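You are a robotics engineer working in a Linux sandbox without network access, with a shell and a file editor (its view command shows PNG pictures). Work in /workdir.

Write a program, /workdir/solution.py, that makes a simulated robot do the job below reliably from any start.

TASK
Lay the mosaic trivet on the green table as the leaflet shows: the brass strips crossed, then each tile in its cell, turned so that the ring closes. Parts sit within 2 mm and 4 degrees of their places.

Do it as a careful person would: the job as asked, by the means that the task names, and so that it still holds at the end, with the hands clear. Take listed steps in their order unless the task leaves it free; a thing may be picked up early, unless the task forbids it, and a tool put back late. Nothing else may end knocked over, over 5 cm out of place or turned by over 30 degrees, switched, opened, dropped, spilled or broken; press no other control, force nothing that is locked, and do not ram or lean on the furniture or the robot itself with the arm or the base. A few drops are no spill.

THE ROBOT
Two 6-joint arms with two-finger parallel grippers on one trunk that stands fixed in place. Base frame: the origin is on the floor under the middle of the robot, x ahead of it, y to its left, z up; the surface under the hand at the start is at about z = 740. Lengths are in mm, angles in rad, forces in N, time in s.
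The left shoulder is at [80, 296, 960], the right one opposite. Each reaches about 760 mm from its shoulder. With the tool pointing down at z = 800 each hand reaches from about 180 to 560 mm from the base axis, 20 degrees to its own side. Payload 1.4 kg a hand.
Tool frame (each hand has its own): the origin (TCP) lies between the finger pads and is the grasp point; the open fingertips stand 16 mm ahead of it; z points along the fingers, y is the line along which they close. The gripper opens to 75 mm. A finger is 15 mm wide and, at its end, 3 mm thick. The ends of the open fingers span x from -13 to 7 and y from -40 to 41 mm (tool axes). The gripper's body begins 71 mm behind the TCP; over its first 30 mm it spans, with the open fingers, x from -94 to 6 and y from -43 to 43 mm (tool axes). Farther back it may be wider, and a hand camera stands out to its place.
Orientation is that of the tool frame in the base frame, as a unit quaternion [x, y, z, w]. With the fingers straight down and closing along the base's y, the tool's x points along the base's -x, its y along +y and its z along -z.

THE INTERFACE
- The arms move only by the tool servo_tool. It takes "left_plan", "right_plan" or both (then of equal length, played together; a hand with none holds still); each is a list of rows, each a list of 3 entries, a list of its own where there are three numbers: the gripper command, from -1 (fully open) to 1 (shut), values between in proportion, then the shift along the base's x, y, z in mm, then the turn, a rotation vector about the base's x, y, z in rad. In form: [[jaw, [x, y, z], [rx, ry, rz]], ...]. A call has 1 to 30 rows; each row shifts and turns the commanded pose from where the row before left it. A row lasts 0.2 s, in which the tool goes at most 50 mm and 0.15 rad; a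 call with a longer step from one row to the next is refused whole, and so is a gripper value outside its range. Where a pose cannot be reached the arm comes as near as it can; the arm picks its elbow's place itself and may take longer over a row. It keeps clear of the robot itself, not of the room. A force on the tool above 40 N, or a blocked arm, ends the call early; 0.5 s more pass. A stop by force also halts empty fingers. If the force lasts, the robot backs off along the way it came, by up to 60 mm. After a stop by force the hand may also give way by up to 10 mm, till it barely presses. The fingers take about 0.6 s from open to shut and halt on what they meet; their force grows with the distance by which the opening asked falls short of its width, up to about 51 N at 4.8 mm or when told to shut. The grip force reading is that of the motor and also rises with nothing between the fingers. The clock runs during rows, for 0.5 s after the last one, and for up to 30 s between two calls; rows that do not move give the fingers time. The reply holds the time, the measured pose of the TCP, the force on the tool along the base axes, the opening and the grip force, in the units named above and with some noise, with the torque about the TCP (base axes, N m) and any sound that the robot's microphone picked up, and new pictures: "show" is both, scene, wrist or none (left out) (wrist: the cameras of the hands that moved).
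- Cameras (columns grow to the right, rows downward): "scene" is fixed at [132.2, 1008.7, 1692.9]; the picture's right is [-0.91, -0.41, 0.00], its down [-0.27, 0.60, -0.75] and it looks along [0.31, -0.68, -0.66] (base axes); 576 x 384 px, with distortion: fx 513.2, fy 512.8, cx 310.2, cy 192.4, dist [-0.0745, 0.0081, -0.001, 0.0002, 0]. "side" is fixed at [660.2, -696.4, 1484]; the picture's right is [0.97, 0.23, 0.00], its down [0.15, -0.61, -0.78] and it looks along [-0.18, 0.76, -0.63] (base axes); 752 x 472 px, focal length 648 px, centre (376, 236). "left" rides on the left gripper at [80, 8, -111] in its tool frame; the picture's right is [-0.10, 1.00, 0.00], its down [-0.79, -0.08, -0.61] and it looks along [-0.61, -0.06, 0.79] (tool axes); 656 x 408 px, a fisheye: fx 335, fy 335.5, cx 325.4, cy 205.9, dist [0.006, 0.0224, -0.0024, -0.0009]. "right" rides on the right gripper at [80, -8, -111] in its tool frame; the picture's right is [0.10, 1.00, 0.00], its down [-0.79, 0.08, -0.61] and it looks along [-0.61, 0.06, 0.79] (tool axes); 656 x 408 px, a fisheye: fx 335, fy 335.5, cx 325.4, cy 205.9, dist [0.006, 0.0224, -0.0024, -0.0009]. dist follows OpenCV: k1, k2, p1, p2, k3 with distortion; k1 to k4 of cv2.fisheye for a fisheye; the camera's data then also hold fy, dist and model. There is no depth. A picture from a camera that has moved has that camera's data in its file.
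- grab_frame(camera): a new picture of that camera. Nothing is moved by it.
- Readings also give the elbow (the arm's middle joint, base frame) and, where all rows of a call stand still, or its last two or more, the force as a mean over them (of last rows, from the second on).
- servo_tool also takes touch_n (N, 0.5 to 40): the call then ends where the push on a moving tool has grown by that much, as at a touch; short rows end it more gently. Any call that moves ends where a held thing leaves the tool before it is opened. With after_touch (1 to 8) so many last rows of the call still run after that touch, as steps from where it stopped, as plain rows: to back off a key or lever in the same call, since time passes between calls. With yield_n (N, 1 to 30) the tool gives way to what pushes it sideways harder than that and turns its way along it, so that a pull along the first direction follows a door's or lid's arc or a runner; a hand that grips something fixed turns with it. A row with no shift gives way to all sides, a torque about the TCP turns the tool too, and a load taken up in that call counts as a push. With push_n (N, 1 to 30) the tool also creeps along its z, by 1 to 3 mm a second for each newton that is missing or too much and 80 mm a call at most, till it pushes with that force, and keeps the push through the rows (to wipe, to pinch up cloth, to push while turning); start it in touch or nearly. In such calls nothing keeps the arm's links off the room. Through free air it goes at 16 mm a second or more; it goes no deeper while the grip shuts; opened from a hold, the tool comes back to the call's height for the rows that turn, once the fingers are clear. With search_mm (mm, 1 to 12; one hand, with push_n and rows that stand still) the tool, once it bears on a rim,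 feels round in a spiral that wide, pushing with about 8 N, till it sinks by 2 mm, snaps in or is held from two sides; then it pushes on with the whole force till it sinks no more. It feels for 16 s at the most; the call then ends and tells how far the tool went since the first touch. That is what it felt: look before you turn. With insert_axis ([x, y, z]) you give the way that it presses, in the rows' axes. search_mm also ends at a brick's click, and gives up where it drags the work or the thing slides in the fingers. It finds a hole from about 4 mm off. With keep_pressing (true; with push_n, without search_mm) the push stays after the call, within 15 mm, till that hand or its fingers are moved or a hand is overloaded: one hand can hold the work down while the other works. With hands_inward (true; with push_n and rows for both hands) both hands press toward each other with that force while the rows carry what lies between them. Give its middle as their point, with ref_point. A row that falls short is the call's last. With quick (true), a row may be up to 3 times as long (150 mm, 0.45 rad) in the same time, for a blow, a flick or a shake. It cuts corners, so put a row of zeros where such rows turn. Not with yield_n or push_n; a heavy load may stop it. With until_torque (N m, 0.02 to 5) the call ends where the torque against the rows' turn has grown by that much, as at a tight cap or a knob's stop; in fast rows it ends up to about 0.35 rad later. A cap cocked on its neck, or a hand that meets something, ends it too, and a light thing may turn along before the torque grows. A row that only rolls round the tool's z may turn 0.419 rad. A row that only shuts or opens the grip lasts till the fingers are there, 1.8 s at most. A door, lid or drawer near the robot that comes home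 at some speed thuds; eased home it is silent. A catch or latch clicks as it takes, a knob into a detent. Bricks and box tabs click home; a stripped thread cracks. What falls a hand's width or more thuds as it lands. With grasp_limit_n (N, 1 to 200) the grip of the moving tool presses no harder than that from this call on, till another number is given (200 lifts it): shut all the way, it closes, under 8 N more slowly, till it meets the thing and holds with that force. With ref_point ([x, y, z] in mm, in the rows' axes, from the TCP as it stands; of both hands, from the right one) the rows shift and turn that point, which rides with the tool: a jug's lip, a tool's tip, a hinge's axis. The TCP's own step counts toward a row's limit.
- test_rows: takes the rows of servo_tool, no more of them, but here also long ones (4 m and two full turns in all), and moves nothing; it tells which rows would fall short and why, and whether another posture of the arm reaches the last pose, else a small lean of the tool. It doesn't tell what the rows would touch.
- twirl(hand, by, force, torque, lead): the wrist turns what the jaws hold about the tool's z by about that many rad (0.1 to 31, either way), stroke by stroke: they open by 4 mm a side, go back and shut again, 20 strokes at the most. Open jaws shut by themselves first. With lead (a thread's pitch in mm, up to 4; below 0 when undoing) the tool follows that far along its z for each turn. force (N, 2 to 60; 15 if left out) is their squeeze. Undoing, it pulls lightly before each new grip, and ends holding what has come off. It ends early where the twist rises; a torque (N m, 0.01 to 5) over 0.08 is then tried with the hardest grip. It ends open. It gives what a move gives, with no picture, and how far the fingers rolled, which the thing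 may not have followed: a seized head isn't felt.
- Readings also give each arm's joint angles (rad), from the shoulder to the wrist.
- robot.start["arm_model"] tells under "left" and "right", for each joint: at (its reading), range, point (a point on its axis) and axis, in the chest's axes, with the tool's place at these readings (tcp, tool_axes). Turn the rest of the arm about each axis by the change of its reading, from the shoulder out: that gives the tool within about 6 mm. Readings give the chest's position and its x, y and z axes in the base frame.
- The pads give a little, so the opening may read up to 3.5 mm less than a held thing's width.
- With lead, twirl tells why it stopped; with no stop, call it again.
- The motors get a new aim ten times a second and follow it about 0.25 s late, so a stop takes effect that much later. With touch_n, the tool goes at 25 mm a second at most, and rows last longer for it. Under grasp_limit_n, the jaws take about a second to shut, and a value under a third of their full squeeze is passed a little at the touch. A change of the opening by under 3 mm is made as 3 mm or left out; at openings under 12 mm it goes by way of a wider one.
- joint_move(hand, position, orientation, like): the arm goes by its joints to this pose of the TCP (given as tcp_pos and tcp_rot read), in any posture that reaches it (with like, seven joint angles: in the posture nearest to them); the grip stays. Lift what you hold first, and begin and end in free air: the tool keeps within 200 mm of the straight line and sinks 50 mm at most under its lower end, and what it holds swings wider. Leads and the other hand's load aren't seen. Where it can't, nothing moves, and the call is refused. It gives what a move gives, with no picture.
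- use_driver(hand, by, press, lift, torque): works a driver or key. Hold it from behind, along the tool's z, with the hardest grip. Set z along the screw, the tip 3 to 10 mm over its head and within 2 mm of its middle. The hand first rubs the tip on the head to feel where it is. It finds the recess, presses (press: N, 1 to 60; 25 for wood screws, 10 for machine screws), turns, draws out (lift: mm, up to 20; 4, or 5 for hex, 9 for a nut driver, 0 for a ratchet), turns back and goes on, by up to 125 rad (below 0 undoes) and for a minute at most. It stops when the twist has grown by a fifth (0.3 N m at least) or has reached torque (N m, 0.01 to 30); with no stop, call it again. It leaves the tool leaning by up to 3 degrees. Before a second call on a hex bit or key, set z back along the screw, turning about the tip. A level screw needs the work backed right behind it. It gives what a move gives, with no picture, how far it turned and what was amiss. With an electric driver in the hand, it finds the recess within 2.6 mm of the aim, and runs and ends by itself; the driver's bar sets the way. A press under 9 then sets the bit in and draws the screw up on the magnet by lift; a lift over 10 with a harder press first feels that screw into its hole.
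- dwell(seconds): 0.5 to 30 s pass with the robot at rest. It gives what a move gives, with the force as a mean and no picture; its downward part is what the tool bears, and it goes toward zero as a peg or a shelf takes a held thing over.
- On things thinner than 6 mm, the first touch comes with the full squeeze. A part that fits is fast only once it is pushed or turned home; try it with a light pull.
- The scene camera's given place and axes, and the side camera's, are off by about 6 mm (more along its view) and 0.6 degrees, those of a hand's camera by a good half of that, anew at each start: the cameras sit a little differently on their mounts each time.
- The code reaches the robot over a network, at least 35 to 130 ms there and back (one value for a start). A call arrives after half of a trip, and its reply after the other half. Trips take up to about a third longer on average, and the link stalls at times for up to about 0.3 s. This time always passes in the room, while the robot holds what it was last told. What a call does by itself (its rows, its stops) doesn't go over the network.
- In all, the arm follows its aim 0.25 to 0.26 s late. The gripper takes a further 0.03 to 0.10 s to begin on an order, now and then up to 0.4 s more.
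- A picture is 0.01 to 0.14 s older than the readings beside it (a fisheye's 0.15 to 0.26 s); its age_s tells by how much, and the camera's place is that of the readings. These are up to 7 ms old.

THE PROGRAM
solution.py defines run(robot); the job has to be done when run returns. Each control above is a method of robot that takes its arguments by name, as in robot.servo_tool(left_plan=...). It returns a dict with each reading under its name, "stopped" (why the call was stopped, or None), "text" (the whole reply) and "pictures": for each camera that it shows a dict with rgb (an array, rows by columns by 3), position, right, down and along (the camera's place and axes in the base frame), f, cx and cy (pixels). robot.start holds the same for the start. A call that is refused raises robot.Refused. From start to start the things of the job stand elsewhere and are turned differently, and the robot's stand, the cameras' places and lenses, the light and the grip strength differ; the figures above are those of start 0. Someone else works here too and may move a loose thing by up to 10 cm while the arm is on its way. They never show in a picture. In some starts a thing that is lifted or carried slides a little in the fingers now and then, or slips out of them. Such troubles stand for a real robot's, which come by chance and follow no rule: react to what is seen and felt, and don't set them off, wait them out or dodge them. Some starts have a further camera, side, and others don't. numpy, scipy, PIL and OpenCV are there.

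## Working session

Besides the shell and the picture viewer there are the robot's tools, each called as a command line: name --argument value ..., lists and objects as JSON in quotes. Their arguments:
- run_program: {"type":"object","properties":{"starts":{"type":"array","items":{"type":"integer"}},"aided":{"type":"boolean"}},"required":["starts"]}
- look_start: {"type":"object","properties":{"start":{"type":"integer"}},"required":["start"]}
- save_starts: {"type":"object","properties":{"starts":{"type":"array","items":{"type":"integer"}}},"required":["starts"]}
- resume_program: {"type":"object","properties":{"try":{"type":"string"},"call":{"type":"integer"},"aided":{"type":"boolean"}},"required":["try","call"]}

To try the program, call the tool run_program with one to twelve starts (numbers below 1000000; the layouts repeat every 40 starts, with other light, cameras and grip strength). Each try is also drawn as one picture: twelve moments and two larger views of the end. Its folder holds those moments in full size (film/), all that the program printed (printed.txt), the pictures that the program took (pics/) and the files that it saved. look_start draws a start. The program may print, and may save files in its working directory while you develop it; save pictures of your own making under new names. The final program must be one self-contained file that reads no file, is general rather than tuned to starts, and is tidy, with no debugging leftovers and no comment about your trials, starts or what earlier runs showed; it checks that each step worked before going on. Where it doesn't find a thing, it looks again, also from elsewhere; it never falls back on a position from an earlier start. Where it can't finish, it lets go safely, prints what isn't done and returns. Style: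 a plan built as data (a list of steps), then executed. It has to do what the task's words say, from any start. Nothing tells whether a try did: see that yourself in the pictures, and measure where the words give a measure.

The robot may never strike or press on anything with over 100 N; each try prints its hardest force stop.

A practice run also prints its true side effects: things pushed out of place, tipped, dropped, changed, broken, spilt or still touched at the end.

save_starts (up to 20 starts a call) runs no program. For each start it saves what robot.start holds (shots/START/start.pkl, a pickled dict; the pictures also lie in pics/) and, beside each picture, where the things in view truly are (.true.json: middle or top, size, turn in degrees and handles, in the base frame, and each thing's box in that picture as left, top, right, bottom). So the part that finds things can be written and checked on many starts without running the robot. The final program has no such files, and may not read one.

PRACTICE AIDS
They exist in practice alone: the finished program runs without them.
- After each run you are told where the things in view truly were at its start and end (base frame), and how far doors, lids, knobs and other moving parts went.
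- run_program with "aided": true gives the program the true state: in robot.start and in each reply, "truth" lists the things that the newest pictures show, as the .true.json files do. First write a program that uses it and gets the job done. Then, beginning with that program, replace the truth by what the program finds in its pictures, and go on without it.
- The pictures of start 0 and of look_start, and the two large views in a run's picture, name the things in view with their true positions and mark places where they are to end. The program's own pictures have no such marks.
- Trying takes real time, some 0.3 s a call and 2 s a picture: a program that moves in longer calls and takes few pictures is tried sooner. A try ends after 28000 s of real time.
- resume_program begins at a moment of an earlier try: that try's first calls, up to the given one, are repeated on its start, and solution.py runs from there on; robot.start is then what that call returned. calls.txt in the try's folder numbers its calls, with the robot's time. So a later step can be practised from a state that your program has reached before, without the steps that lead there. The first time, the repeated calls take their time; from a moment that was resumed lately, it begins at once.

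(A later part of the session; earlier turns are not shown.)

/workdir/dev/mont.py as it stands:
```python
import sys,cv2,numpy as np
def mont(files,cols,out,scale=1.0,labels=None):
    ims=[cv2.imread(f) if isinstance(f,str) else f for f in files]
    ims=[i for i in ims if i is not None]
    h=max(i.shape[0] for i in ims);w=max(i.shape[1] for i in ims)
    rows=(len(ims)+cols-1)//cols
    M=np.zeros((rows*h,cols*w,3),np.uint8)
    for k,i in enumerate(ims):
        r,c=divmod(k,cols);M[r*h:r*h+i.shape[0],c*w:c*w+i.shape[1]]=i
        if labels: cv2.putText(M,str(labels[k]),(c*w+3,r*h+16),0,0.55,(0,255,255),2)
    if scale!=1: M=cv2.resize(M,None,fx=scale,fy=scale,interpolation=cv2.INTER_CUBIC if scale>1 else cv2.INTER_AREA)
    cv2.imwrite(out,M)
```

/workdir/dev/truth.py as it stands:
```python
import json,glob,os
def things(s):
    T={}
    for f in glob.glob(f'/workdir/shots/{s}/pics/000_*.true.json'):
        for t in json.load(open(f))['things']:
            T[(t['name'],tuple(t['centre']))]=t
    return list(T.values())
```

View /workdir/view/a.png

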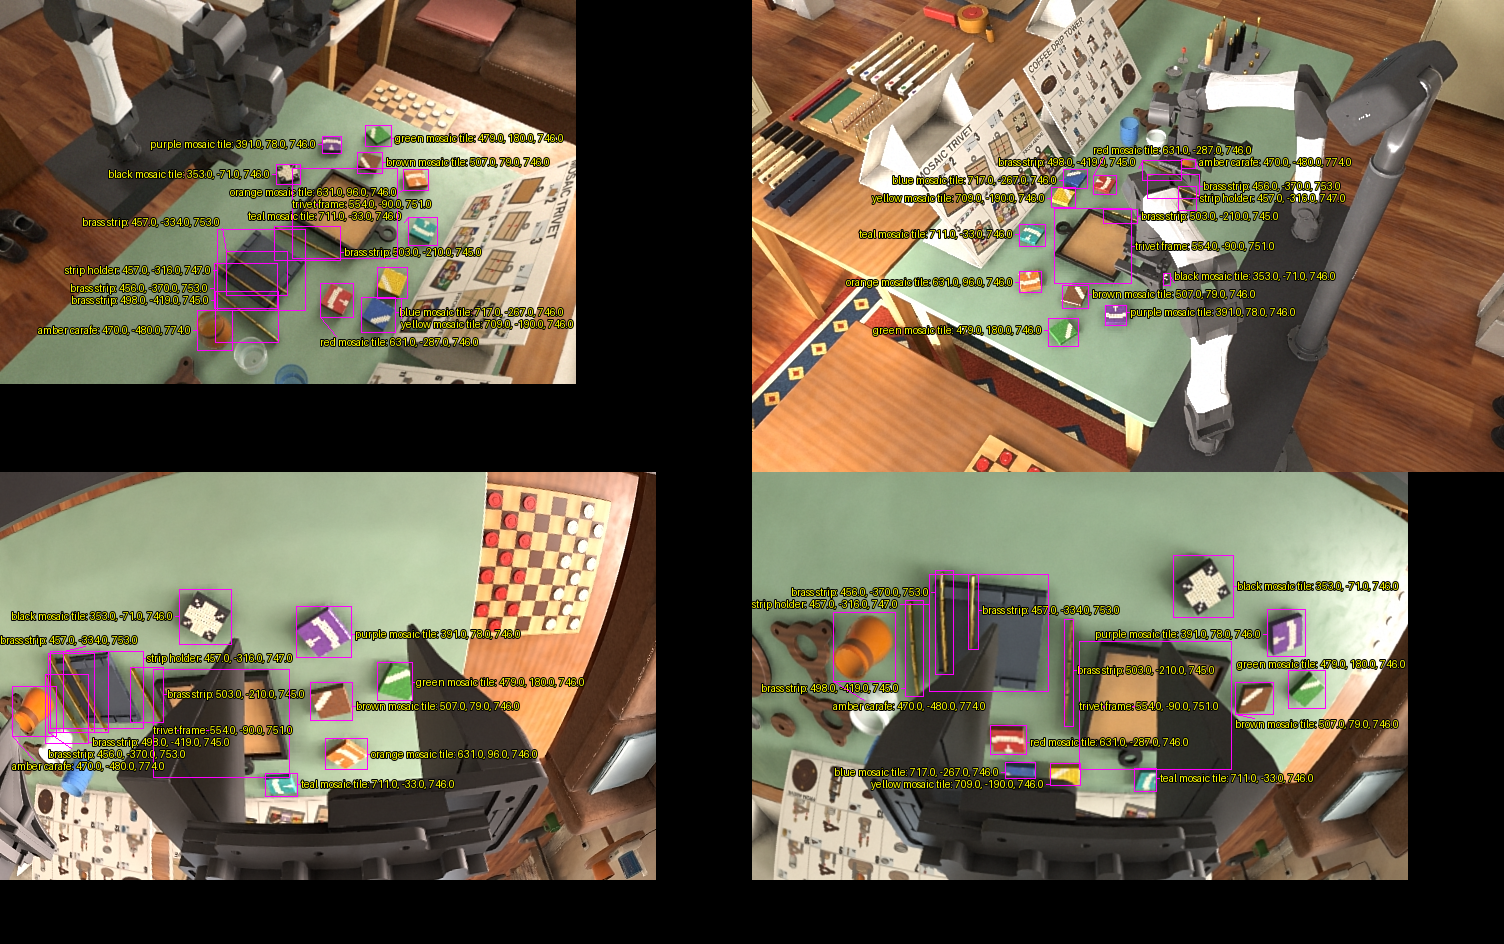

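View /workdir/view/b.png

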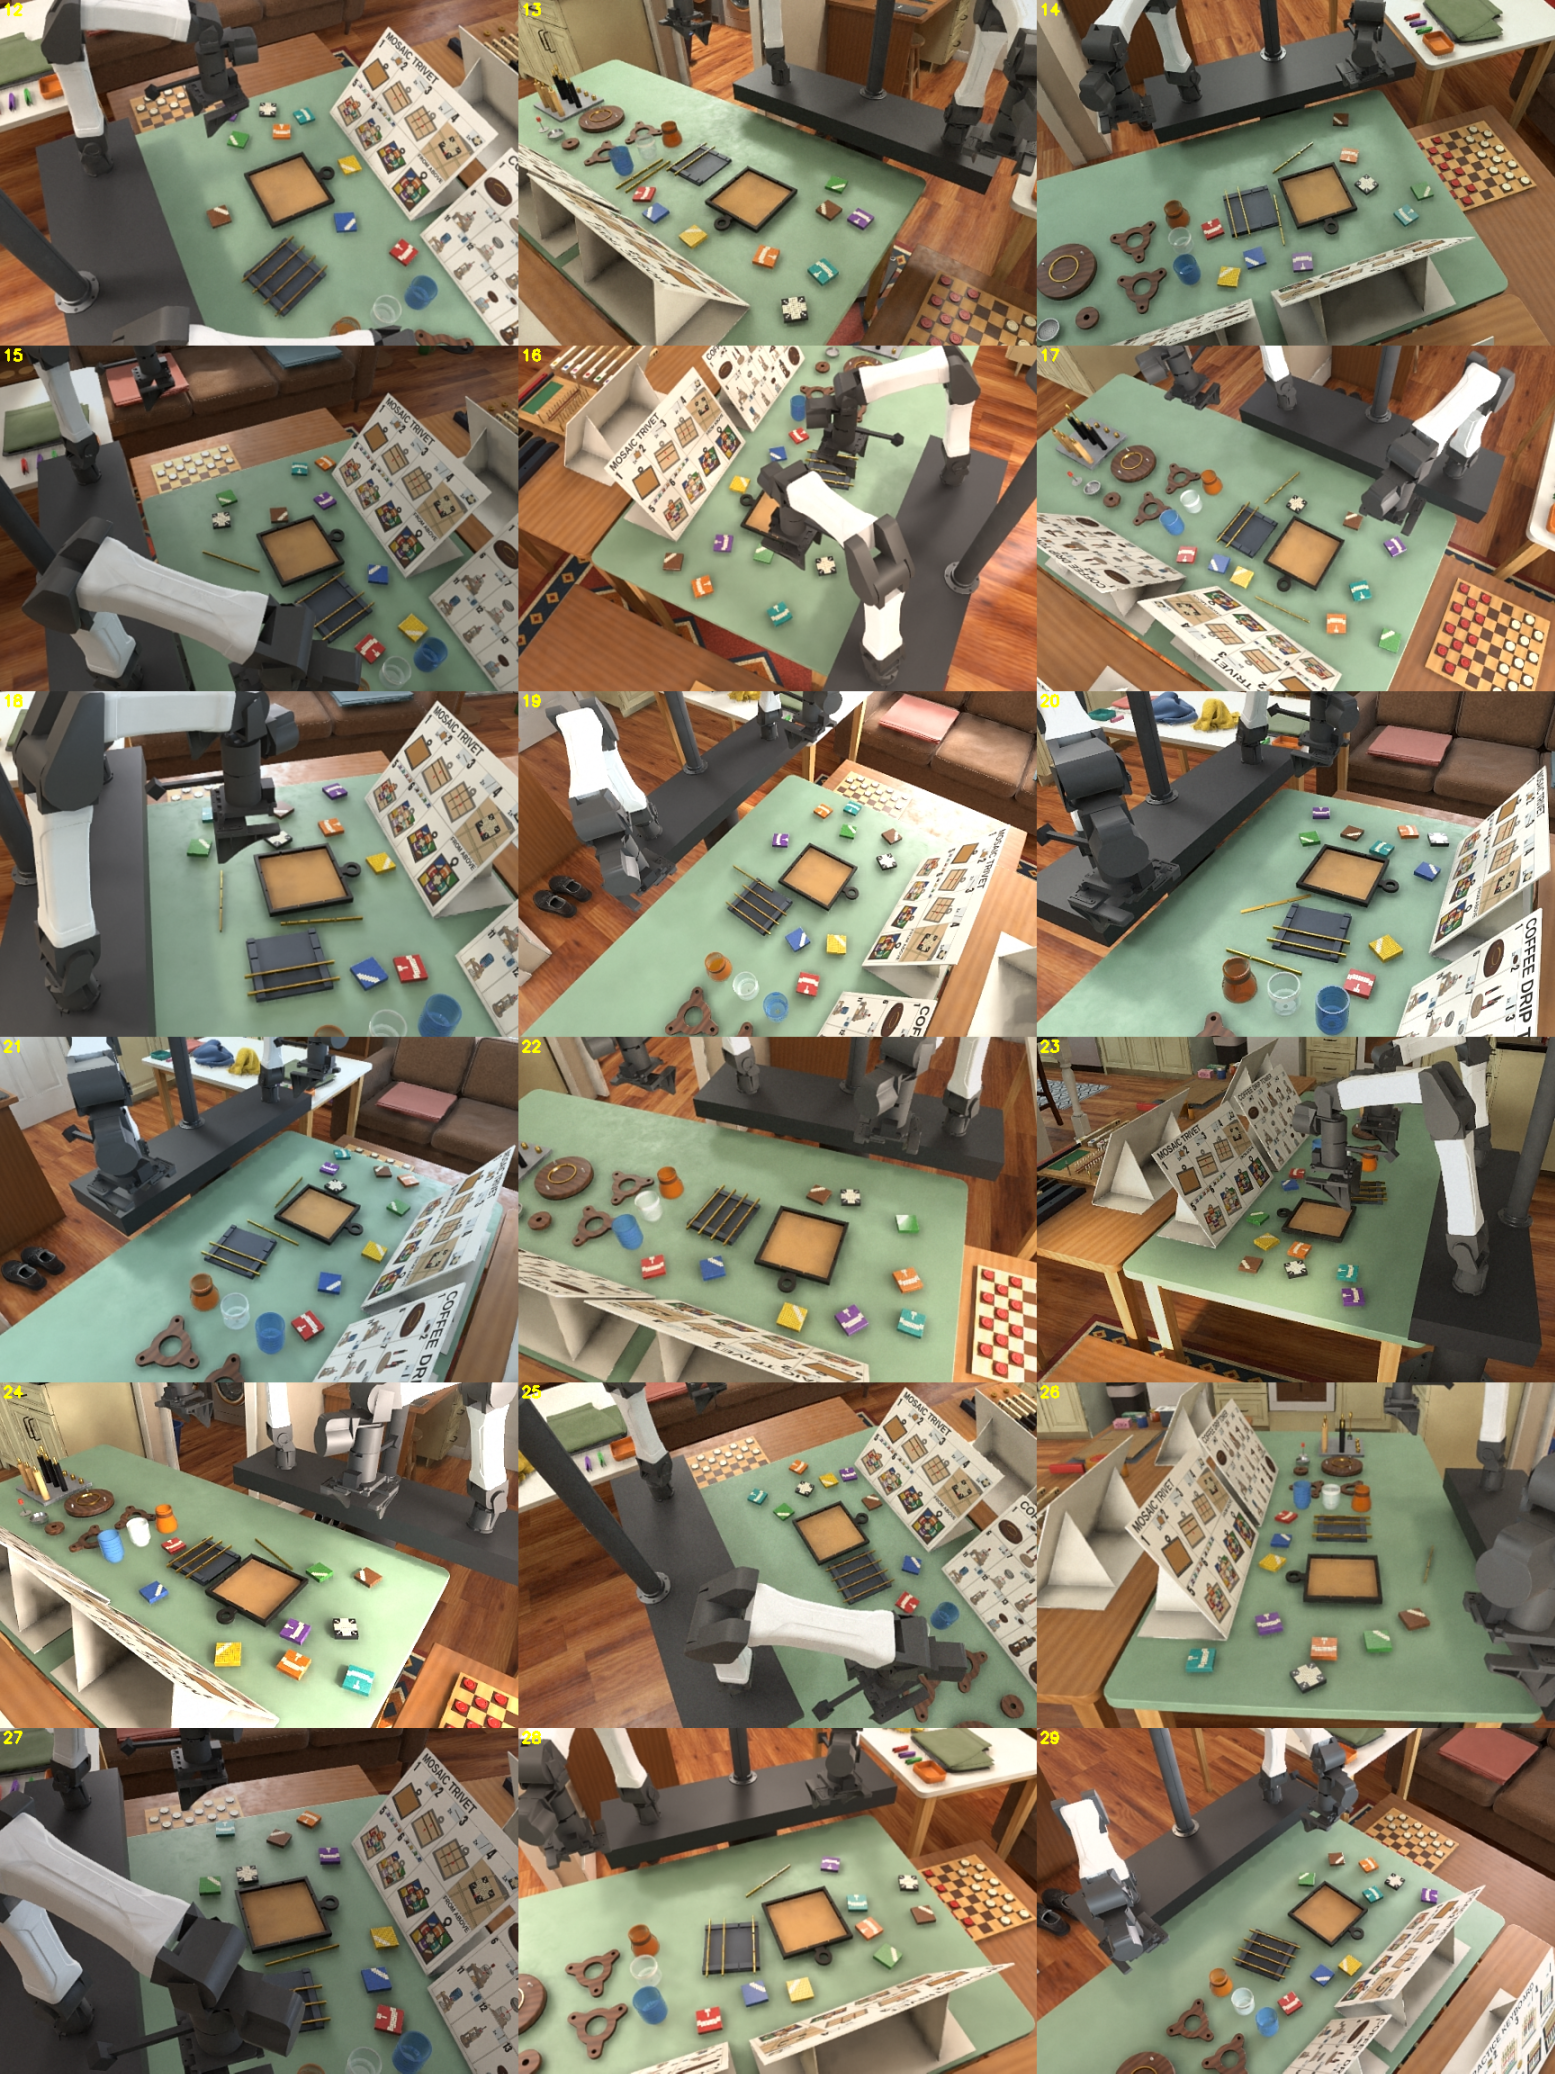

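```bash
cd /workdir; python3 -c "
import sys;sys.path.insert(0,'dev')
from truth import *
import numpy as np,pickle
for s in range(30):
    T=things(s)
    if not T: continue
    d=pickle.load(open(f'shots/{s}/start.pkl','rb'))
    o=[]
    for t in T:
        if 'tile' in t['name']:
            c=t['centre']; r=min(np.hypot(c[0]-60,c[1]-300),np.hypot(c[0]-60,c[1]+300))
            o.append('%s(%d,%d|%d)'%(t['name'][:3],c[0],c[1],r)+('T%d'%t['tilt'] if t['tilt'] else ''))
    print(s,[t['centre'][:2] for t in T if 'carafe' in t['name']],' '.join(sorted(o)), T[0]['foot_top_z'][0], d['chest position'][2],d['pictures']['left']['f'],d['pictures']['right']['f'],d['pictures']['left']['cx'],d['pictures']['left']['dist'][:2])
"
```

```text
0 [[470.0, -280.0]] bla(453,336|394) blu(422,-195|376) bro(545,398|494) gre(649,255|590) ora(400,41|427) pur(654,413|604) red(663,-105|633) tea(364,220|314) yel(677,-22|676) 748.0 960.0 335.0 335.0 325.4 [0.006  0.0224]
1 [[420.0, -380.0]] bla(408,262|350) blu(511,-304|451) bro(662,274|602) gre(556,311|496) ora(463,150|430) pur(430,344|372) red(662,-302|602) tea(662,148|620) yel(616,-199|565) 740.0 959.9 335.0 335.0 325.4 [0.006  0.0224]
2 [[420.0, -430.0]] bla(664,30|661) blu(674,-225|618) bro(491,188|445) gre(572,133|538) ora(408,203|361) pur(587,253|529) red(652,-329|592) tea(689,284|629) yel(656,-107|626) 748.0 959.9 335.0 335.0 325.4 [0.006  0.0224]
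3 [[420.0, -330.0]] bla(660,194|609) blu(637,-136|599) bro(345,278|285) gre(429,321|369) ora(344,367|291) pur(577,324|517) red(500,-174|457) tea(583,246|525) yel(664,-9|670) 748.0 959.9 335.0 335.0 325.4 [0.006  0.0224]
4 [[470.0, -380.0]] bla(520,160|480) blu(686,-259|627) bro(501,250|443) gre(393,43|420) ora(646,215|592) pur(629,333|569) red(434,-292|374) tea(422,156|389) yel(706,-130|667) 740.0 960.0 335.0 335.0 325.4 [0.006  0.0224]
6 [[470.0, -430.0]] bla(462,99|449) blu(699,-256|640) bro(583,121|552) gre(368,-62|389) ora(784,232|727) pur(518,246|461) red(713,-353|655) tea(363,198|319) yel(623,-214|569) 740.0 960.2 335.0 335.0 325.4 [0.006  0.0224]
7 [[470.0, -480.0]] bla(353,-71|371) blu(717,-267|657) bro(507,79|498) gre(479,180|435) ora(631,96|606) pur(391,78|398) red(631,-287|571) tea(711,-33|703) yel(709,-190|658) 740.0 960.1 335.0 335.0 325.4 [0.006  0.0224]
8 [[420.0, -380.0]] bla(258,171|236) blu(552,-137|518) bro(274,29|345) gre(502,211|450) ora(736,279|676) pur(605,171|560) red(667,-14|671) tea(386,321|326) yel(638,-149|597) 740.0 959.9 335.0 335.0 325.4 [0.006  0.0224]
9 [[420.0, -380.0]] bla(510,291|450) blu(656,-164|611) bro(641,259|582) gre(208,98|250) ora(614,161|571) pur(414,154|382) red(640,-293|580) tea(329,57|362) yel(660,-36|655) 740.0 960.1 335.0 335.0 325.4 [0.006  0.0224]
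10 [[420.0, -430.0]] bla(306,-102|315) blu(627,-234|570) bro(572,127|540) gre(387,221|336) ora(667,145|626) pur(694,270|634) red(643,-342|584) tea(312,98|322) yel(667,-135|629) 748.0 959.8 335.0 335.0 325.4 [0.006  0.0224]
11 [[420.0, -480.0]] bla(626,168|581) blu(483,-401|434) bro(283,60|327) gre(552,80|538) ora(334,-171|302) pur(638,68|622) red(630,-353|572) tea(494,165|454) yel(657,-190|607) 740.0 960.0 335.0 335.0 325.4 [0.006  0.0224]
13 [[420.0, -480.0]] bla(683,193|632) blu(667,-264|608) bro(398,104|390) gre(301,70|333) ora(610,61|599) pur(378,187|337) red(639,-347|580) tea(570,192|521) yel(666,-124|631) 740.0 959.9 335.0 335.0 325.4 [0.006  0.0224]
14 [[420.0, -430.0]] bla(495,110|474) blu(610,-261|551) bro(223,140|228) gre(573,251|515) ora(376,105|371) pur(665,-148|623) red(485,-346|427) tea(631,170|585) yel(640,-338|581) 740.0 960.1 335.0 335.0 325.4 [0.006  0.0224]
15 [[470.0, -480.0]] bla(371,94|373) blu(684,-241|626) bro(531,46|535) gre(413,172|375) ora(761,191|709) pur(680,43|671) red(559,-403|509) tea(671,200|619) yel(678,-403|626) 748.0 960.0 335.0 335.0 325.4 [0.006  0.0224]
17 [[420.0, -380.0]] bla(345,-97|349) blu(634,-192|584) bro(312,89|328) gre(592,334|533) ora(621,189|571) pur(331,239|277) red(659,-295|599) tea(507,206|456) yel(635,-110|605) 740.0 959.9 335.0 335.0 325.4 [0.006  0.0224]
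18 [[420.0, -430.0]] bla(461,105|445) blu(540,-299|480) bro(493,215|441) gre(274,116|282) ora(598,117|568) pur(654,261|595) red(618,-308|558) tea(318,236|265) yel(669,-32|665) 740.0 960.1 335.0 335.0 325.4 [0.006  0.0224]
19 [[470.0, -480.0]] bla(684,77|662) blu(593,-299|533) bro(653,186|603) gre(520,122|493) ora(397,160|364) pur(349,-37|390) red(681,-384|626) tea(479,230|424) yel(687,-253|628) 740.0 960.1 335.0 335.0 325.4 [0.006  0.0224]
20 [[420.0, -380.0]] bla(663,260|604) blu(665,107|635) bro(434,196|388) gre(335,123|327) ora(576,265|517) pur(310,262|252) red(621,-282|561) tea(532,155|493) yel(642,-178|594) 740.0 960.1 335.0 335.0 325.4 [0.006  0.0224]
21 [[420.0, -430.0]] bla(459,100|446) blu(627,-231|571) bro(547,260|488) gre(658,118|625) ora(634,263|575) pur(396,175|358) red(644,-354|586) tea(389,276|329) yel(672,-82|649) 740.0 959.9 335.0 335.0 325.4 [0.006  0.0224]
22 [[420.0, -380.0]] bla(296,80|322) blu(609,-165|565) bro(313,0|392) gre(338,235|285) ora(500,260|441) pur(633,164|588) red(650,-295|590) tea(601,284|541) yel(665,45|656) 748.0 960.1 335.0 335.0 325.4 [0.006  0.0224]
24 [[420.0, -480.0]] bla(470,141|439) blu(635,-287|575) bro(285,109|295) gre(339,-1|408) ora(612,102|586) pur(539,57|537) red(478,-387|426) tea(571,223|516) yel(669,-20|670) 740.0 960.1 335.0 335.0 325.4 [0.006  0.0224]
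26 [[420.0, -380.0]] bla(544,315|484) blu(647,-163|602) bro(327,145|308) gre(410,215|360) ora(517,240|460) pur(636,172|590) red(647,-297|587) tea(752,282|692) yel(657,-56|644) 748.0 960.1 335.0 335.0 325.4 [0.006  0.0224]
27 [[420.0, -480.0]] bla(433,52|447) blu(620,-305|560) bro(544,160|503) gre(339,39|382) ora(645,214|591) pur(650,63|635) red(609,-395|557) tea(414,233|360) yel(679,-212|625) 740.0 960.0 335.0 335.0 325.4 [0.006  0.0224]
28 [[420.0, -380.0]] bla(451,323|391) blu(629,-167|584) bro(563,301|503) gre(643,155|600) ora(554,150|516) pur(308,152|288) red(657,-275|597) tea(468,158|432) yel(655,-71|637) 748.0 960.0 335.0 335.0 325.4 [0.006  0.0224]
29 [[420.0, -280.0]] bla(561,358|504) blu(608,-65|596) bro(351,306|291) gre(337,171|305) ora(451,360|395) pur(680,384|625) red(599,-190|550) tea(539,265|480) yel(648,11|655) 748.0 960.2 335.0 335.0 325.4 [0.006  0.0224]
```

```bash
cd /workdir; cat > dev/base.py <<'E'
import pickle, time
import numpy as np, cv2
from scipy.spatial.transform import Rotation as Rot

def rv(v): return Rot.from_rotvec(v).as_matrix()
def logr(R): return Rot.from_matrix(R).as_rotvec()
DOWN=np.array([[-1.,0,0],[0,1,0],[0,0,-1]])
def tool_rot(yaw,lean=0.,side=0.):
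    "heading yaw (deg), fingers leaning forward by lean (deg)"
    return rv([0,0,np.radians(yaw)])@rv([np.radians(side),0,0])@rv([0,-np.radians(lean),0])@DOWN

class Kin:
    IDX=[0,1,3,4,5,6]
    def __init__(s,start,hand):
        m=start['arm_model'][hand]
        C=np.array(start['chest axes']).T; c=np.array(start['chest position'])
        s.q0=np.array(m['at'])[s.IDX]; s.lim=np.array(m['range'])[s.IDX]
        s.pt=np.array(m['point'])[s.IDX]@C.T+c
        ax=np.array(m['axis'])[s.IDX]@C.T; s.ax=ax/np.linalg.norm(ax,axis=1)[:,None]
        s.p0=C@np.array(m['tcp'])+c
        u,_,v=np.linalg.svd(C@np.array(m['tool_axes']).T); s.R0=u@v
    def fk(s,q,jac=False):
        R=np.eye(3);t=np.zeros(3);A=[];P=[]
        for i in range(6):
            A.append(R@s.ax[i]);P.append(R@s.pt[i]+t)
            Ri=cv2.Rodrigues(s.ax[i]*(q[i]-s.q0[i]))[0]
            t=R@(s.pt[i]-Ri@s.pt[i])+t;R=R@Ri
        p=R@s.p0+t;R=R@s.R0
        if not jac: return p,R
        A=np.array(A);P=np.array(P)
        return p,R,np.vstack([np.cross(A,p-P).T,A.T]),P,A
    def ik(s,p,R,q=None,n=60):
        q=(s.q0 if q is None else q).copy()
        W=np.array([1,1,1,200,200,200.])
        for _ in range(n):
            pp,RR,J,_,_=s.fk(q,True)
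            e=np.r_[p-pp,logr(R@RR.T)]*W
            if np.linalg.norm(e)<0.05: break
            J=J*W[:,None]
            dq=np.linalg.solve(J.T@J+25*np.eye(6),J.T@e)
            dq*=min(1,0.4/np.abs(dq).max())
            q=np.clip(q+dq,s.lim[:,0],s.lim[:,1])
        return q,np.linalg.norm(e)

class Ex:
    def __init__(s,robot):
        s.r=robot;s.log=[('start',{},robot.start)];s.last=robot.start
        s.cmd={h:s.pose(h) for h in('left','right')};s.jaw={'left':-1,'right':-1}
    def pose(s,h): return np.array(s.last[h+'_tcp_pos']),Rot.from_quat(s.last[h+'_tcp_rot']).as_matrix()
    def call(s,name,**k):
        r=getattr(s.r,name)(**k)
        s.log.append((name,k,r))
        if 'left_tcp_pos' in r: s.last=r
        return r
    def move(s,h,p=None,R=None,jaw=None,step=40,hold=0,n=None,**k):
        p0,R0=s.cmd[h]
        p=p0 if p is None else np.array(p,float);R=R0 if R is None else R
        if jaw is not None: s.jaw[h]=jaw
        d=p-p0;w=logr(R@R0.T)
        n=n or int(max(1,np.ceil(np.linalg.norm(d)/step),np.ceil(np.linalg.norm(w)/0.13)))
        rows=[[s.jaw[h],(d/n).tolist(),(w/n).tolist()]]*n+[[s.jaw[h],[0,0,0],[0,0,0]]]*hold
        r=s.call('servo_tool',**{h+'_plan':rows},**k)
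        s.cmd[h]=(p,R)
        pp,RR=s.pose(h)
        print(len(s.log)-1,h,'t',r['time'],'cmd',p.round(1),'err',(pp-p).round(1),np.degrees(logr(RR@R.T)).round(2),'F',r[h+'_wrist_force'],'w',r[h+'_width'],r[h+'_gripper_force'],r['stopped'])
        return r
    def save(s): pickle.dump(s.log,open('log.pkl','wb'))
E
cat > dev/ex1.py <<'E'
def run(robot):
    e=Ex(robot)
    try:
        r=e.move('left',[330,250,900],tool_rot(0,0),show='wrist'); print(r['text']); print(r.keys())
        e.move('left',show='none',hold=3)
        e.move('left',[500,110,860],tool_rot(0,15),show='wrist')
        e.move('left',[500,110,800],tool_rot(0,15),show='wrist')
        e.move('left',[470,130,790],tool_rot(-20,10),show='wrist')
        e.move('left',[470,130,790],tool_rot(-20,10),jaw=1,hold=3,show='wrist')
        e.move('left',[470,130,790],tool_rot(-20,10),jaw=-0.4,hold=3,show='wrist')
        e.move('left',[520,140,790],tool_rot(-90,0),jaw=-1,show='wrist')
        e.move('left',[560,140,870],tool_rot(0,45),show='wrist')
        e.move('left',[680,100,880],tool_rot(0,65),show='wrist')
        e.move('left',[700,20,880],tool_rot(-10,75),show='wrist')
        e.move('left',[680,230,960],tool_rot(0,75),show='wrist')
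        e.move('left',[400,250,900],tool_rot(0,0))
        e.move('left',[364,220,790],tool_rot(-12,0),show='both')
        e.move('left',[453,336,790],tool_rot(-44,0),show='wrist')
        e.move('left',[350,300,900],tool_rot(0,0))
        e.move('right',[400,-150,900],tool_rot(0,0))
        e.move('right',[480,-80,800],tool_rot(0,10),show='both')
        e.move('right',[480,-100,800],tool_rot(80,0),show='wrist')
        e.move('right',[420,-195,790],tool_rot(10,0),show='wrist')
        r=e.call('test_rows',right_plan=[[-1,[300,0,0],[0,0,0]]]);print(r)
        r=e.call('grab_frame',camera='right');print(r.keys(),r['text'])
    finally: e.save()
E
cat dev/base.py dev/ex1.py > solution.py
```

```text
(no output)
```

run_program --starts '[0]' --aided true

```text
start 0: the program ran to its end; ended at 37 s after 22 calls; force stops 0; side effects: none; picture: runs/004_start0/film.png
truly, at the start (base frame, mm): brass strip middle [508.0, -23.0, 753.0], turned 1.0 degrees; brass strip middle [509.0, -59.0, 753.0], turned 1.0 degrees; brass strip middle [510.0, -95.0, 753.0], turned 1.0 degrees; brass strip middle [510.0, -131.0, 753.0], turned 1.0 degrees; blue mosaic tile middle [422.0, -195.0, 746.0], turned -80.0 degrees; orange mosaic tile middle [400.0, 41.0, 746.0], turned -178.0 degrees; green mosaic tile middle [649.0, 255.0, 746.0], turned 33.0 degrees; red mosaic tile middle [663.0, -105.0, 746.0], turned -116.0 degrees; black mosaic tile middle [453.0, 336.0, 746.0], turned -44.0 degrees; teal mosaic tile middle [364.0, 220.0, 746.0], turned 168.0 degrees; yellow mosaic tile middle [677.0, -22.0, 746.0], turned 170.0 degrees; purple mosaic tile middle [654.0, 413.0, 746.0], turned 131.0 degrees; brown mosaic tile middle [545.0, 398.0, 746.0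], turned 56.0 degrees; amber carafe middle [470.0, -280.0, 774.0], turned -90.0 degrees; walnut ring middle [510.0, -404.0, 745.0], turned -86.0 degrees; trivet frame middle [555.0, 110.0, 751.0], turned -90.0 degrees
truly, at the end (base frame, mm): brass strip middle [508.0, -23.0, 753.0], turned 1.0 degrees; brass strip middle [509.0, -59.0, 753.0], turned 1.0 degrees; brass strip middle [510.0, -95.0, 753.0], turned 1.0 degrees; brass strip middle [510.0, -131.0, 753.0], turned 1.0 degrees; blue mosaic tile middle [422.0, -195.0, 746.0], turned -80.0 degrees; orange mosaic tile middle [400.0, 41.0, 746.0], turned -178.0 degrees; green mosaic tile middle [649.0, 255.0, 746.0], turned 33.0 degrees; red mosaic tile middle [663.0, -105.0, 746.0], turned -116.0 degrees; black mosaic tile middle [453.0, 336.0, 746.0], turned -44.0 degrees; teal mosaic tile middle [364.0, 220.0, 746.0], turned 168.0 degrees; yellow mosaic tile middle [677.0, -22.0, 746.0], turned 170.0 degrees; purple mosaic tile middle [654.0, 413.0, 746.0], turned 131.0 degrees; brown mosaic tile middle [545.0, 398.0, 746.0], turned 56.0 degrees; amber carafe middle [470.0, -280.0, 774.0], turned -90.0 degrees; strip holder middle [509.0, -77.0, 747.0], turned -89.0 degrees; grounds glass middle [565.0, -280.0, 774.0], turned -90.0 degrees
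osture; short by 186.0 mm and 0.0 rad; no clear posture reaches the last pose from here)", 'truth': [{'name': 'brass strip', 'centre': [508.0, -23.0, 753.0], 'size': [167.0, 3.0, 10.0], 'yaw': 1.0, 'tilt': 0, 'foot_top_z': [748.0, 758.0]}, {'name': 'brass strip', 'centre': [509.0, -59.0, 753.0], 'size': [167.0, 3.0, 10.0], 'yaw': 1.0, 'tilt': 0, 'foot_top_z': [748.0, 758.0]}, {'name': 'brass strip', 'centre': [510.0, -95.0, 753.0], 'size': [167.0, 3.0, 10.0], 'yaw': 1.0, 'tilt': 180, 'foot_top_z': [748.0, 758.0]}, {'name': 'brass strip', 'centre': [510.0, -131.0, 753.0], 'size': [167.0, 3.0, 10.0], 'yaw': 1.0, 'tilt': 180, 'foot_top_z': [748.0, 758.0]}, {'name': 'blue mosaic tile', 'centre': [422.0, -195.0, 746.0], 'size': [50.0, 50.0, 13.0], 'yaw': -80.0, 'tilt': 0, 'foot_top_z': [740.0, 753.0]}, {'name': 'orange mosaic tile', 'centre': [400.0, 41.0, 746.0], 'size': [50.0, 50.0, 13.0], 'yaw': -178.0, 'tilt': 0, 'foot_top_z': [740.0, 753.0]}, {'name': 'green mosaic tile', 'centre': [649.0, 255.0, 746.0], 'size': [50.0, 50.0, 13.0], 'yaw': 33.0, 'tilt': 0, 'foot_top_z': [740.0, 753.0]}, {'name': 'red mosaic tile', 'centre': [663.0, -105.0, 746.0], 'size': [50.0, 50.0, 13.0], 'yaw': -116.0, 'tilt': 0, 'foot_top_z': [740.0, 753.0]}, {'name': 'black mosaic tile', 'centre': [453.0, 336.0, 746.0], 'size': [50.0, 50.0, 13.0], 'yaw': -44.0, 'tilt': 0, 'foot_top_z': [740.0, 753.0]}, {'name': 'teal mosaic tile', 'centre': [364.0, 220.0, 746.0], 'size': [50.0, 50.0, 13.0], 'yaw': 168.0, 'tilt': 0, 'foot_top_z': [740.0, 753.0]}, {'name': 'yellow mosaic tile', 'centre': [677.0, -22.0, 746.0], 'size': [50.0, 50.0, 13.0], 'yaw': 170.0, 'tilt': 0, 'foot_top_z': [740.0, 753.0]}, {'name': 'purple mosaic tile', 'centre': [654.0, 413.0, 746.0], 'size': [50.0, 50.0, 13.0], 'yaw': 131.0, 'tilt':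 0, 'foot_top_z': [740.0, 753.0]}, {'name': 'brown mosaic tile', 'centre': [545.0, 398.0, 746.0], 'size': [50.0, 50.0, 13.0], 'yaw': 56.0, 'tilt': 0, 'foot_top_z': [740.0, 753.0]}, {'name': 'amber carafe', 'centre': [470.0, -280.0, 774.0], 'size': [64.0, 64.0, 68.0], 'yaw': -90.0, 'tilt': 0, 'foot_top_z': [740.0, 808.0]}, {'name': 'strip holder', 'centre': [509.0, -77.0, 747.0], 'size': [132.0, 140.0, 14.0], 'yaw': -89.0, 'tilt': 0, 'foot_top_z': [740.0, 754.0]}, {'name': 'grounds glass', 'centre': [565.0, -280.0, 774.0], 'size': [56.0, 56.0, 68.0], 'yaw': -90.0, 'tilt': 0, 'foot_top_z': [740.0, 808.0]}], 'pictures': {}}
dict_keys(['stopped', 'text', 'taken', 'truth', 'pictures']) taken
```

```bash
cd /workdir; ls runs/004_start0 runs/004_start0/pics | head -70; cut -c1-260 runs/004_start0/printed.txt
```

```text
runs/004_start0:
calls.txt
film
film.png
log.pkl
pics
printed.txt
solution.py

runs/004_start0/pics:
000_left.json
000_left.png
000_right.json
000_right.png
000_scene.json
000_scene.png
000_side.json
000_side.png
001_left.json
001_left.png
003_left.json
003_left.png
004_left.json
004_left.png
006_left.json
006_left.png
007_left.json
007_left.png
008_left.json
008_left.png
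009_left.json
009_left.png
011_left.json
011_left.png
012_left.json
012_left.png
013_left.json
013_left.png
015_left.json
015_left.png
017_left.json
017_left.png
017_scene.json
017_scene.png
018_left.json
018_left.png
022_right.json
022_right.png
022_scene.json
022_scene.png
023_right.json
023_right.png
024_right.json
024_right.png
027_right.json
027_right.png
1 left t 1.0 cmd [330. 250. 900.] err [ 0.2 -0.5  4.2] [-0.34 -0.34  0.11] F [0.6, 0.5, 0.4] w 75.0 0.0 None
time: 1.0
left_tcp_pos: [330.2, 249.5, 904.2]
left_tcp_rot: [-0.001, 1.0, -0.003, 0.003]
left_wrist_force: [0.6, 0.5, 0.4]
left_torque: [0.03, -0.01, 0.01]
left_width: 75.0
left_gripper_force: 0.0
left_joint angles: [0.157, 0.209, 0.0, 1.897, 1.026, 1.566, 0.157]
left_elbow: [133.9, 288.0, 1217.9]
right_tcp_pos: [298.4, -406.1, 958.8]
right_tcp_rot: [0.001, 1.0, -0.004, -0.001]
right_wrist_force: [-0.5, 0.2, -0.4]
right_torque: [-0.02, 0.02, 0.04]
right_width: 75.0
right_gripper_force: 0.0
right_joint angles: [-0.354, 0.115, 0.0, 1.789, 1.236, 1.58, -0.354]
right_elbow: [107.0, -317.0, 1222.2]
left joints allow a turn about the tool's z of: [2.269, -1.92]
chest position: [-0.3, 0.2, 960.0]
chest axes: [[1.0, 0.0, 0.0], [0.0, 1.0, 0.0], [0.0, 0.0, 1.0]]
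dict_keys(['stopped', 'text', 'time', 'left_tcp_pos', 'left_tcp_rot', 'left_wrist_force', 'left_torque', 'left_width', 'left_gripper_force', 'left_joint angles', 'left_elbow', 'right_tcp_pos', 'right_tcp_rot', 'right_wrist_force', 'right_torque', 'right_width'
2 left t 2.5 cmd [330. 250. 900.] err [ 0.1 -0.5  4.2] [-0.34 -0.34  0.11] F [0.1, 0.0, 0.3] w 75.0 0.1 None
3 left t 4.3 cmd [500. 110. 860.] err [-1.1  0.7  3.6] [-0.44 -0.17 -0.17] F [1.0, -0.5, 0.4] w 75.0 0.0 None
4 left t 5.3 cmd [500. 110. 800.] err [ 2.  -0.7  5.8] [-0.44 -0.51 -0.17] F [0.8, 0.2, -0.2] w 75.0 0.1 None
5 left t 6.5 cmd [470. 130. 790.] err [-2.1  0.  -6.1] [0.37 0.74 0.14] F [0.9, -0.8, -0.7] w 75.0 0.0 None
6 left t 8.3 cmd [470. 130. 790.] err [-1.5  0.1 -5.8] [0.32 0.51 0.25] F [0.7, -1.6, -1.0] w 0.0 39.9 None
7 left t 10.1 cmd [470. 130. 790.] err [-2.6  0.6 -5.7] [0.26 0.87 0.24] F [0.0, 0.0, -0.2] w 52.9 0.0 None
8 left t 12.7 cmd [520. 140. 790.] err [0.5 0.6 4.5] [-0.41 -0.24  0.81] F [0.4, -0.5, -0.2] w 75.0 0.0 None
9 left t 16.1 cmd [560. 140. 870.] err [ 0.8  2.6 -6.6] [-0.11  1.06 -0.04] F [2.0, 0.1, 0.0] w 75.0 0.1 None
10 left t 17.4 cmd [680. 100. 880.] err [-0.8  2.   3.4] [-0.51  0.42 -0.05] F [-3.1, 0.9, 0.1] w 75.0 0.2 None
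11 left t 18.6 cmd [700.  20. 880.] err [-0.8  3.9  3.7] [-0.24  0.27  0.54] F [-2.4, 1.2, 0.7] w 75.0 0.1 None
12 left t 20.5 cmd [680. 230. 960.] err [ 4.   2.2 -3.2] [-0.12  0.21  0.34] F [1.4, -0.3, 0.0] w 75.0 0.1 None
13 left t 23.3 cmd [400. 250. 900.] err [ 2.3 -0.4  4.6] [ 0.23 -1.15 -0.34] F [0.7, -0.1, 0.6] w 75.0 0.1 None
14 left t 24.5 cmd [364. 220. 790.] err [ 4.3 -1.1  4.8] [-0.05 -0.46  0.52] F [-1.2, 0.4, 0.5] w 75.0 0.1 None
15 left t 26.2 cmd [453. 336. 790.] err [ 0.4 -1.3  2. ] [ 0.25 -0.6   0.21] F [-0.5, -0.1, 0.4] w 75.0 0.1 None
16 left t 28.0 cmd [350. 300. 900.] err [ 0.8  1.2 -1.9] [ 0.11  0.34 -0.34] F [2.0, 0.0, 0.3] w 75.0 0.0 None
17 right t 30.2 cmd [ 400. -150.  900.] err [ 0.2 -0.1  1. ] [ 0.23 -0.34  0.11] F [-0.2, -0.4, -0.5] w 75.0 0.0 None
18 right t 31.8 cmd [480. -80. 800.] err [2.9 0.6 4.8] [ 0.43 -0.33  0.38] F [0.6, -0.1, 0.6] w 75.0 0.0 None
19 right t 34.6 cmd [ 480. -100.  800.] err [4.  0.8 5.2] [ 0.59 -0.7  -0.55] F [0.5, -0.1, 0.4] w 75.0 0.0 None
20 right t 37.2 cmd [ 420. -195.  790.] err [-0.6  0.7 -4.1] [-0.31  0.89  0.33] F [-0.3, 0.4, -0.4] w 75.0 0.0 None
{'stopped': None, 'text': "right hand would fall short: row 1 (row 1: the arm can't take that pose from this posture; short by 186.0 mm and 0.0 rad; no clear posture reaches the last pose from here)", 'right hand would fall short': "row 1 (row 1: the arm can't
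dict_keys(['stopped', 'text', 'taken', 'truth', 'pictures']) taken
```

```bash
cd /workdir; python3 -c "
import sys;sys.path.insert(0,'dev')
from mont import *
import glob
f=sorted(glob.glob('runs/004_start0/pics/*_left.png'))[2:]
mont(f,3,'view/a.png',labels=[x[-12:-4] for x in f])
f=sorted(glob.glob('runs/004_start0/pics/*_right.png'))[1:4]+['runs/004_start0/pics/022_scene.png']
mont(f,2,'view/b.png',labels=[x[-12:-4] for x in f],scale=1.4)
"
```

```text
(no output)
```

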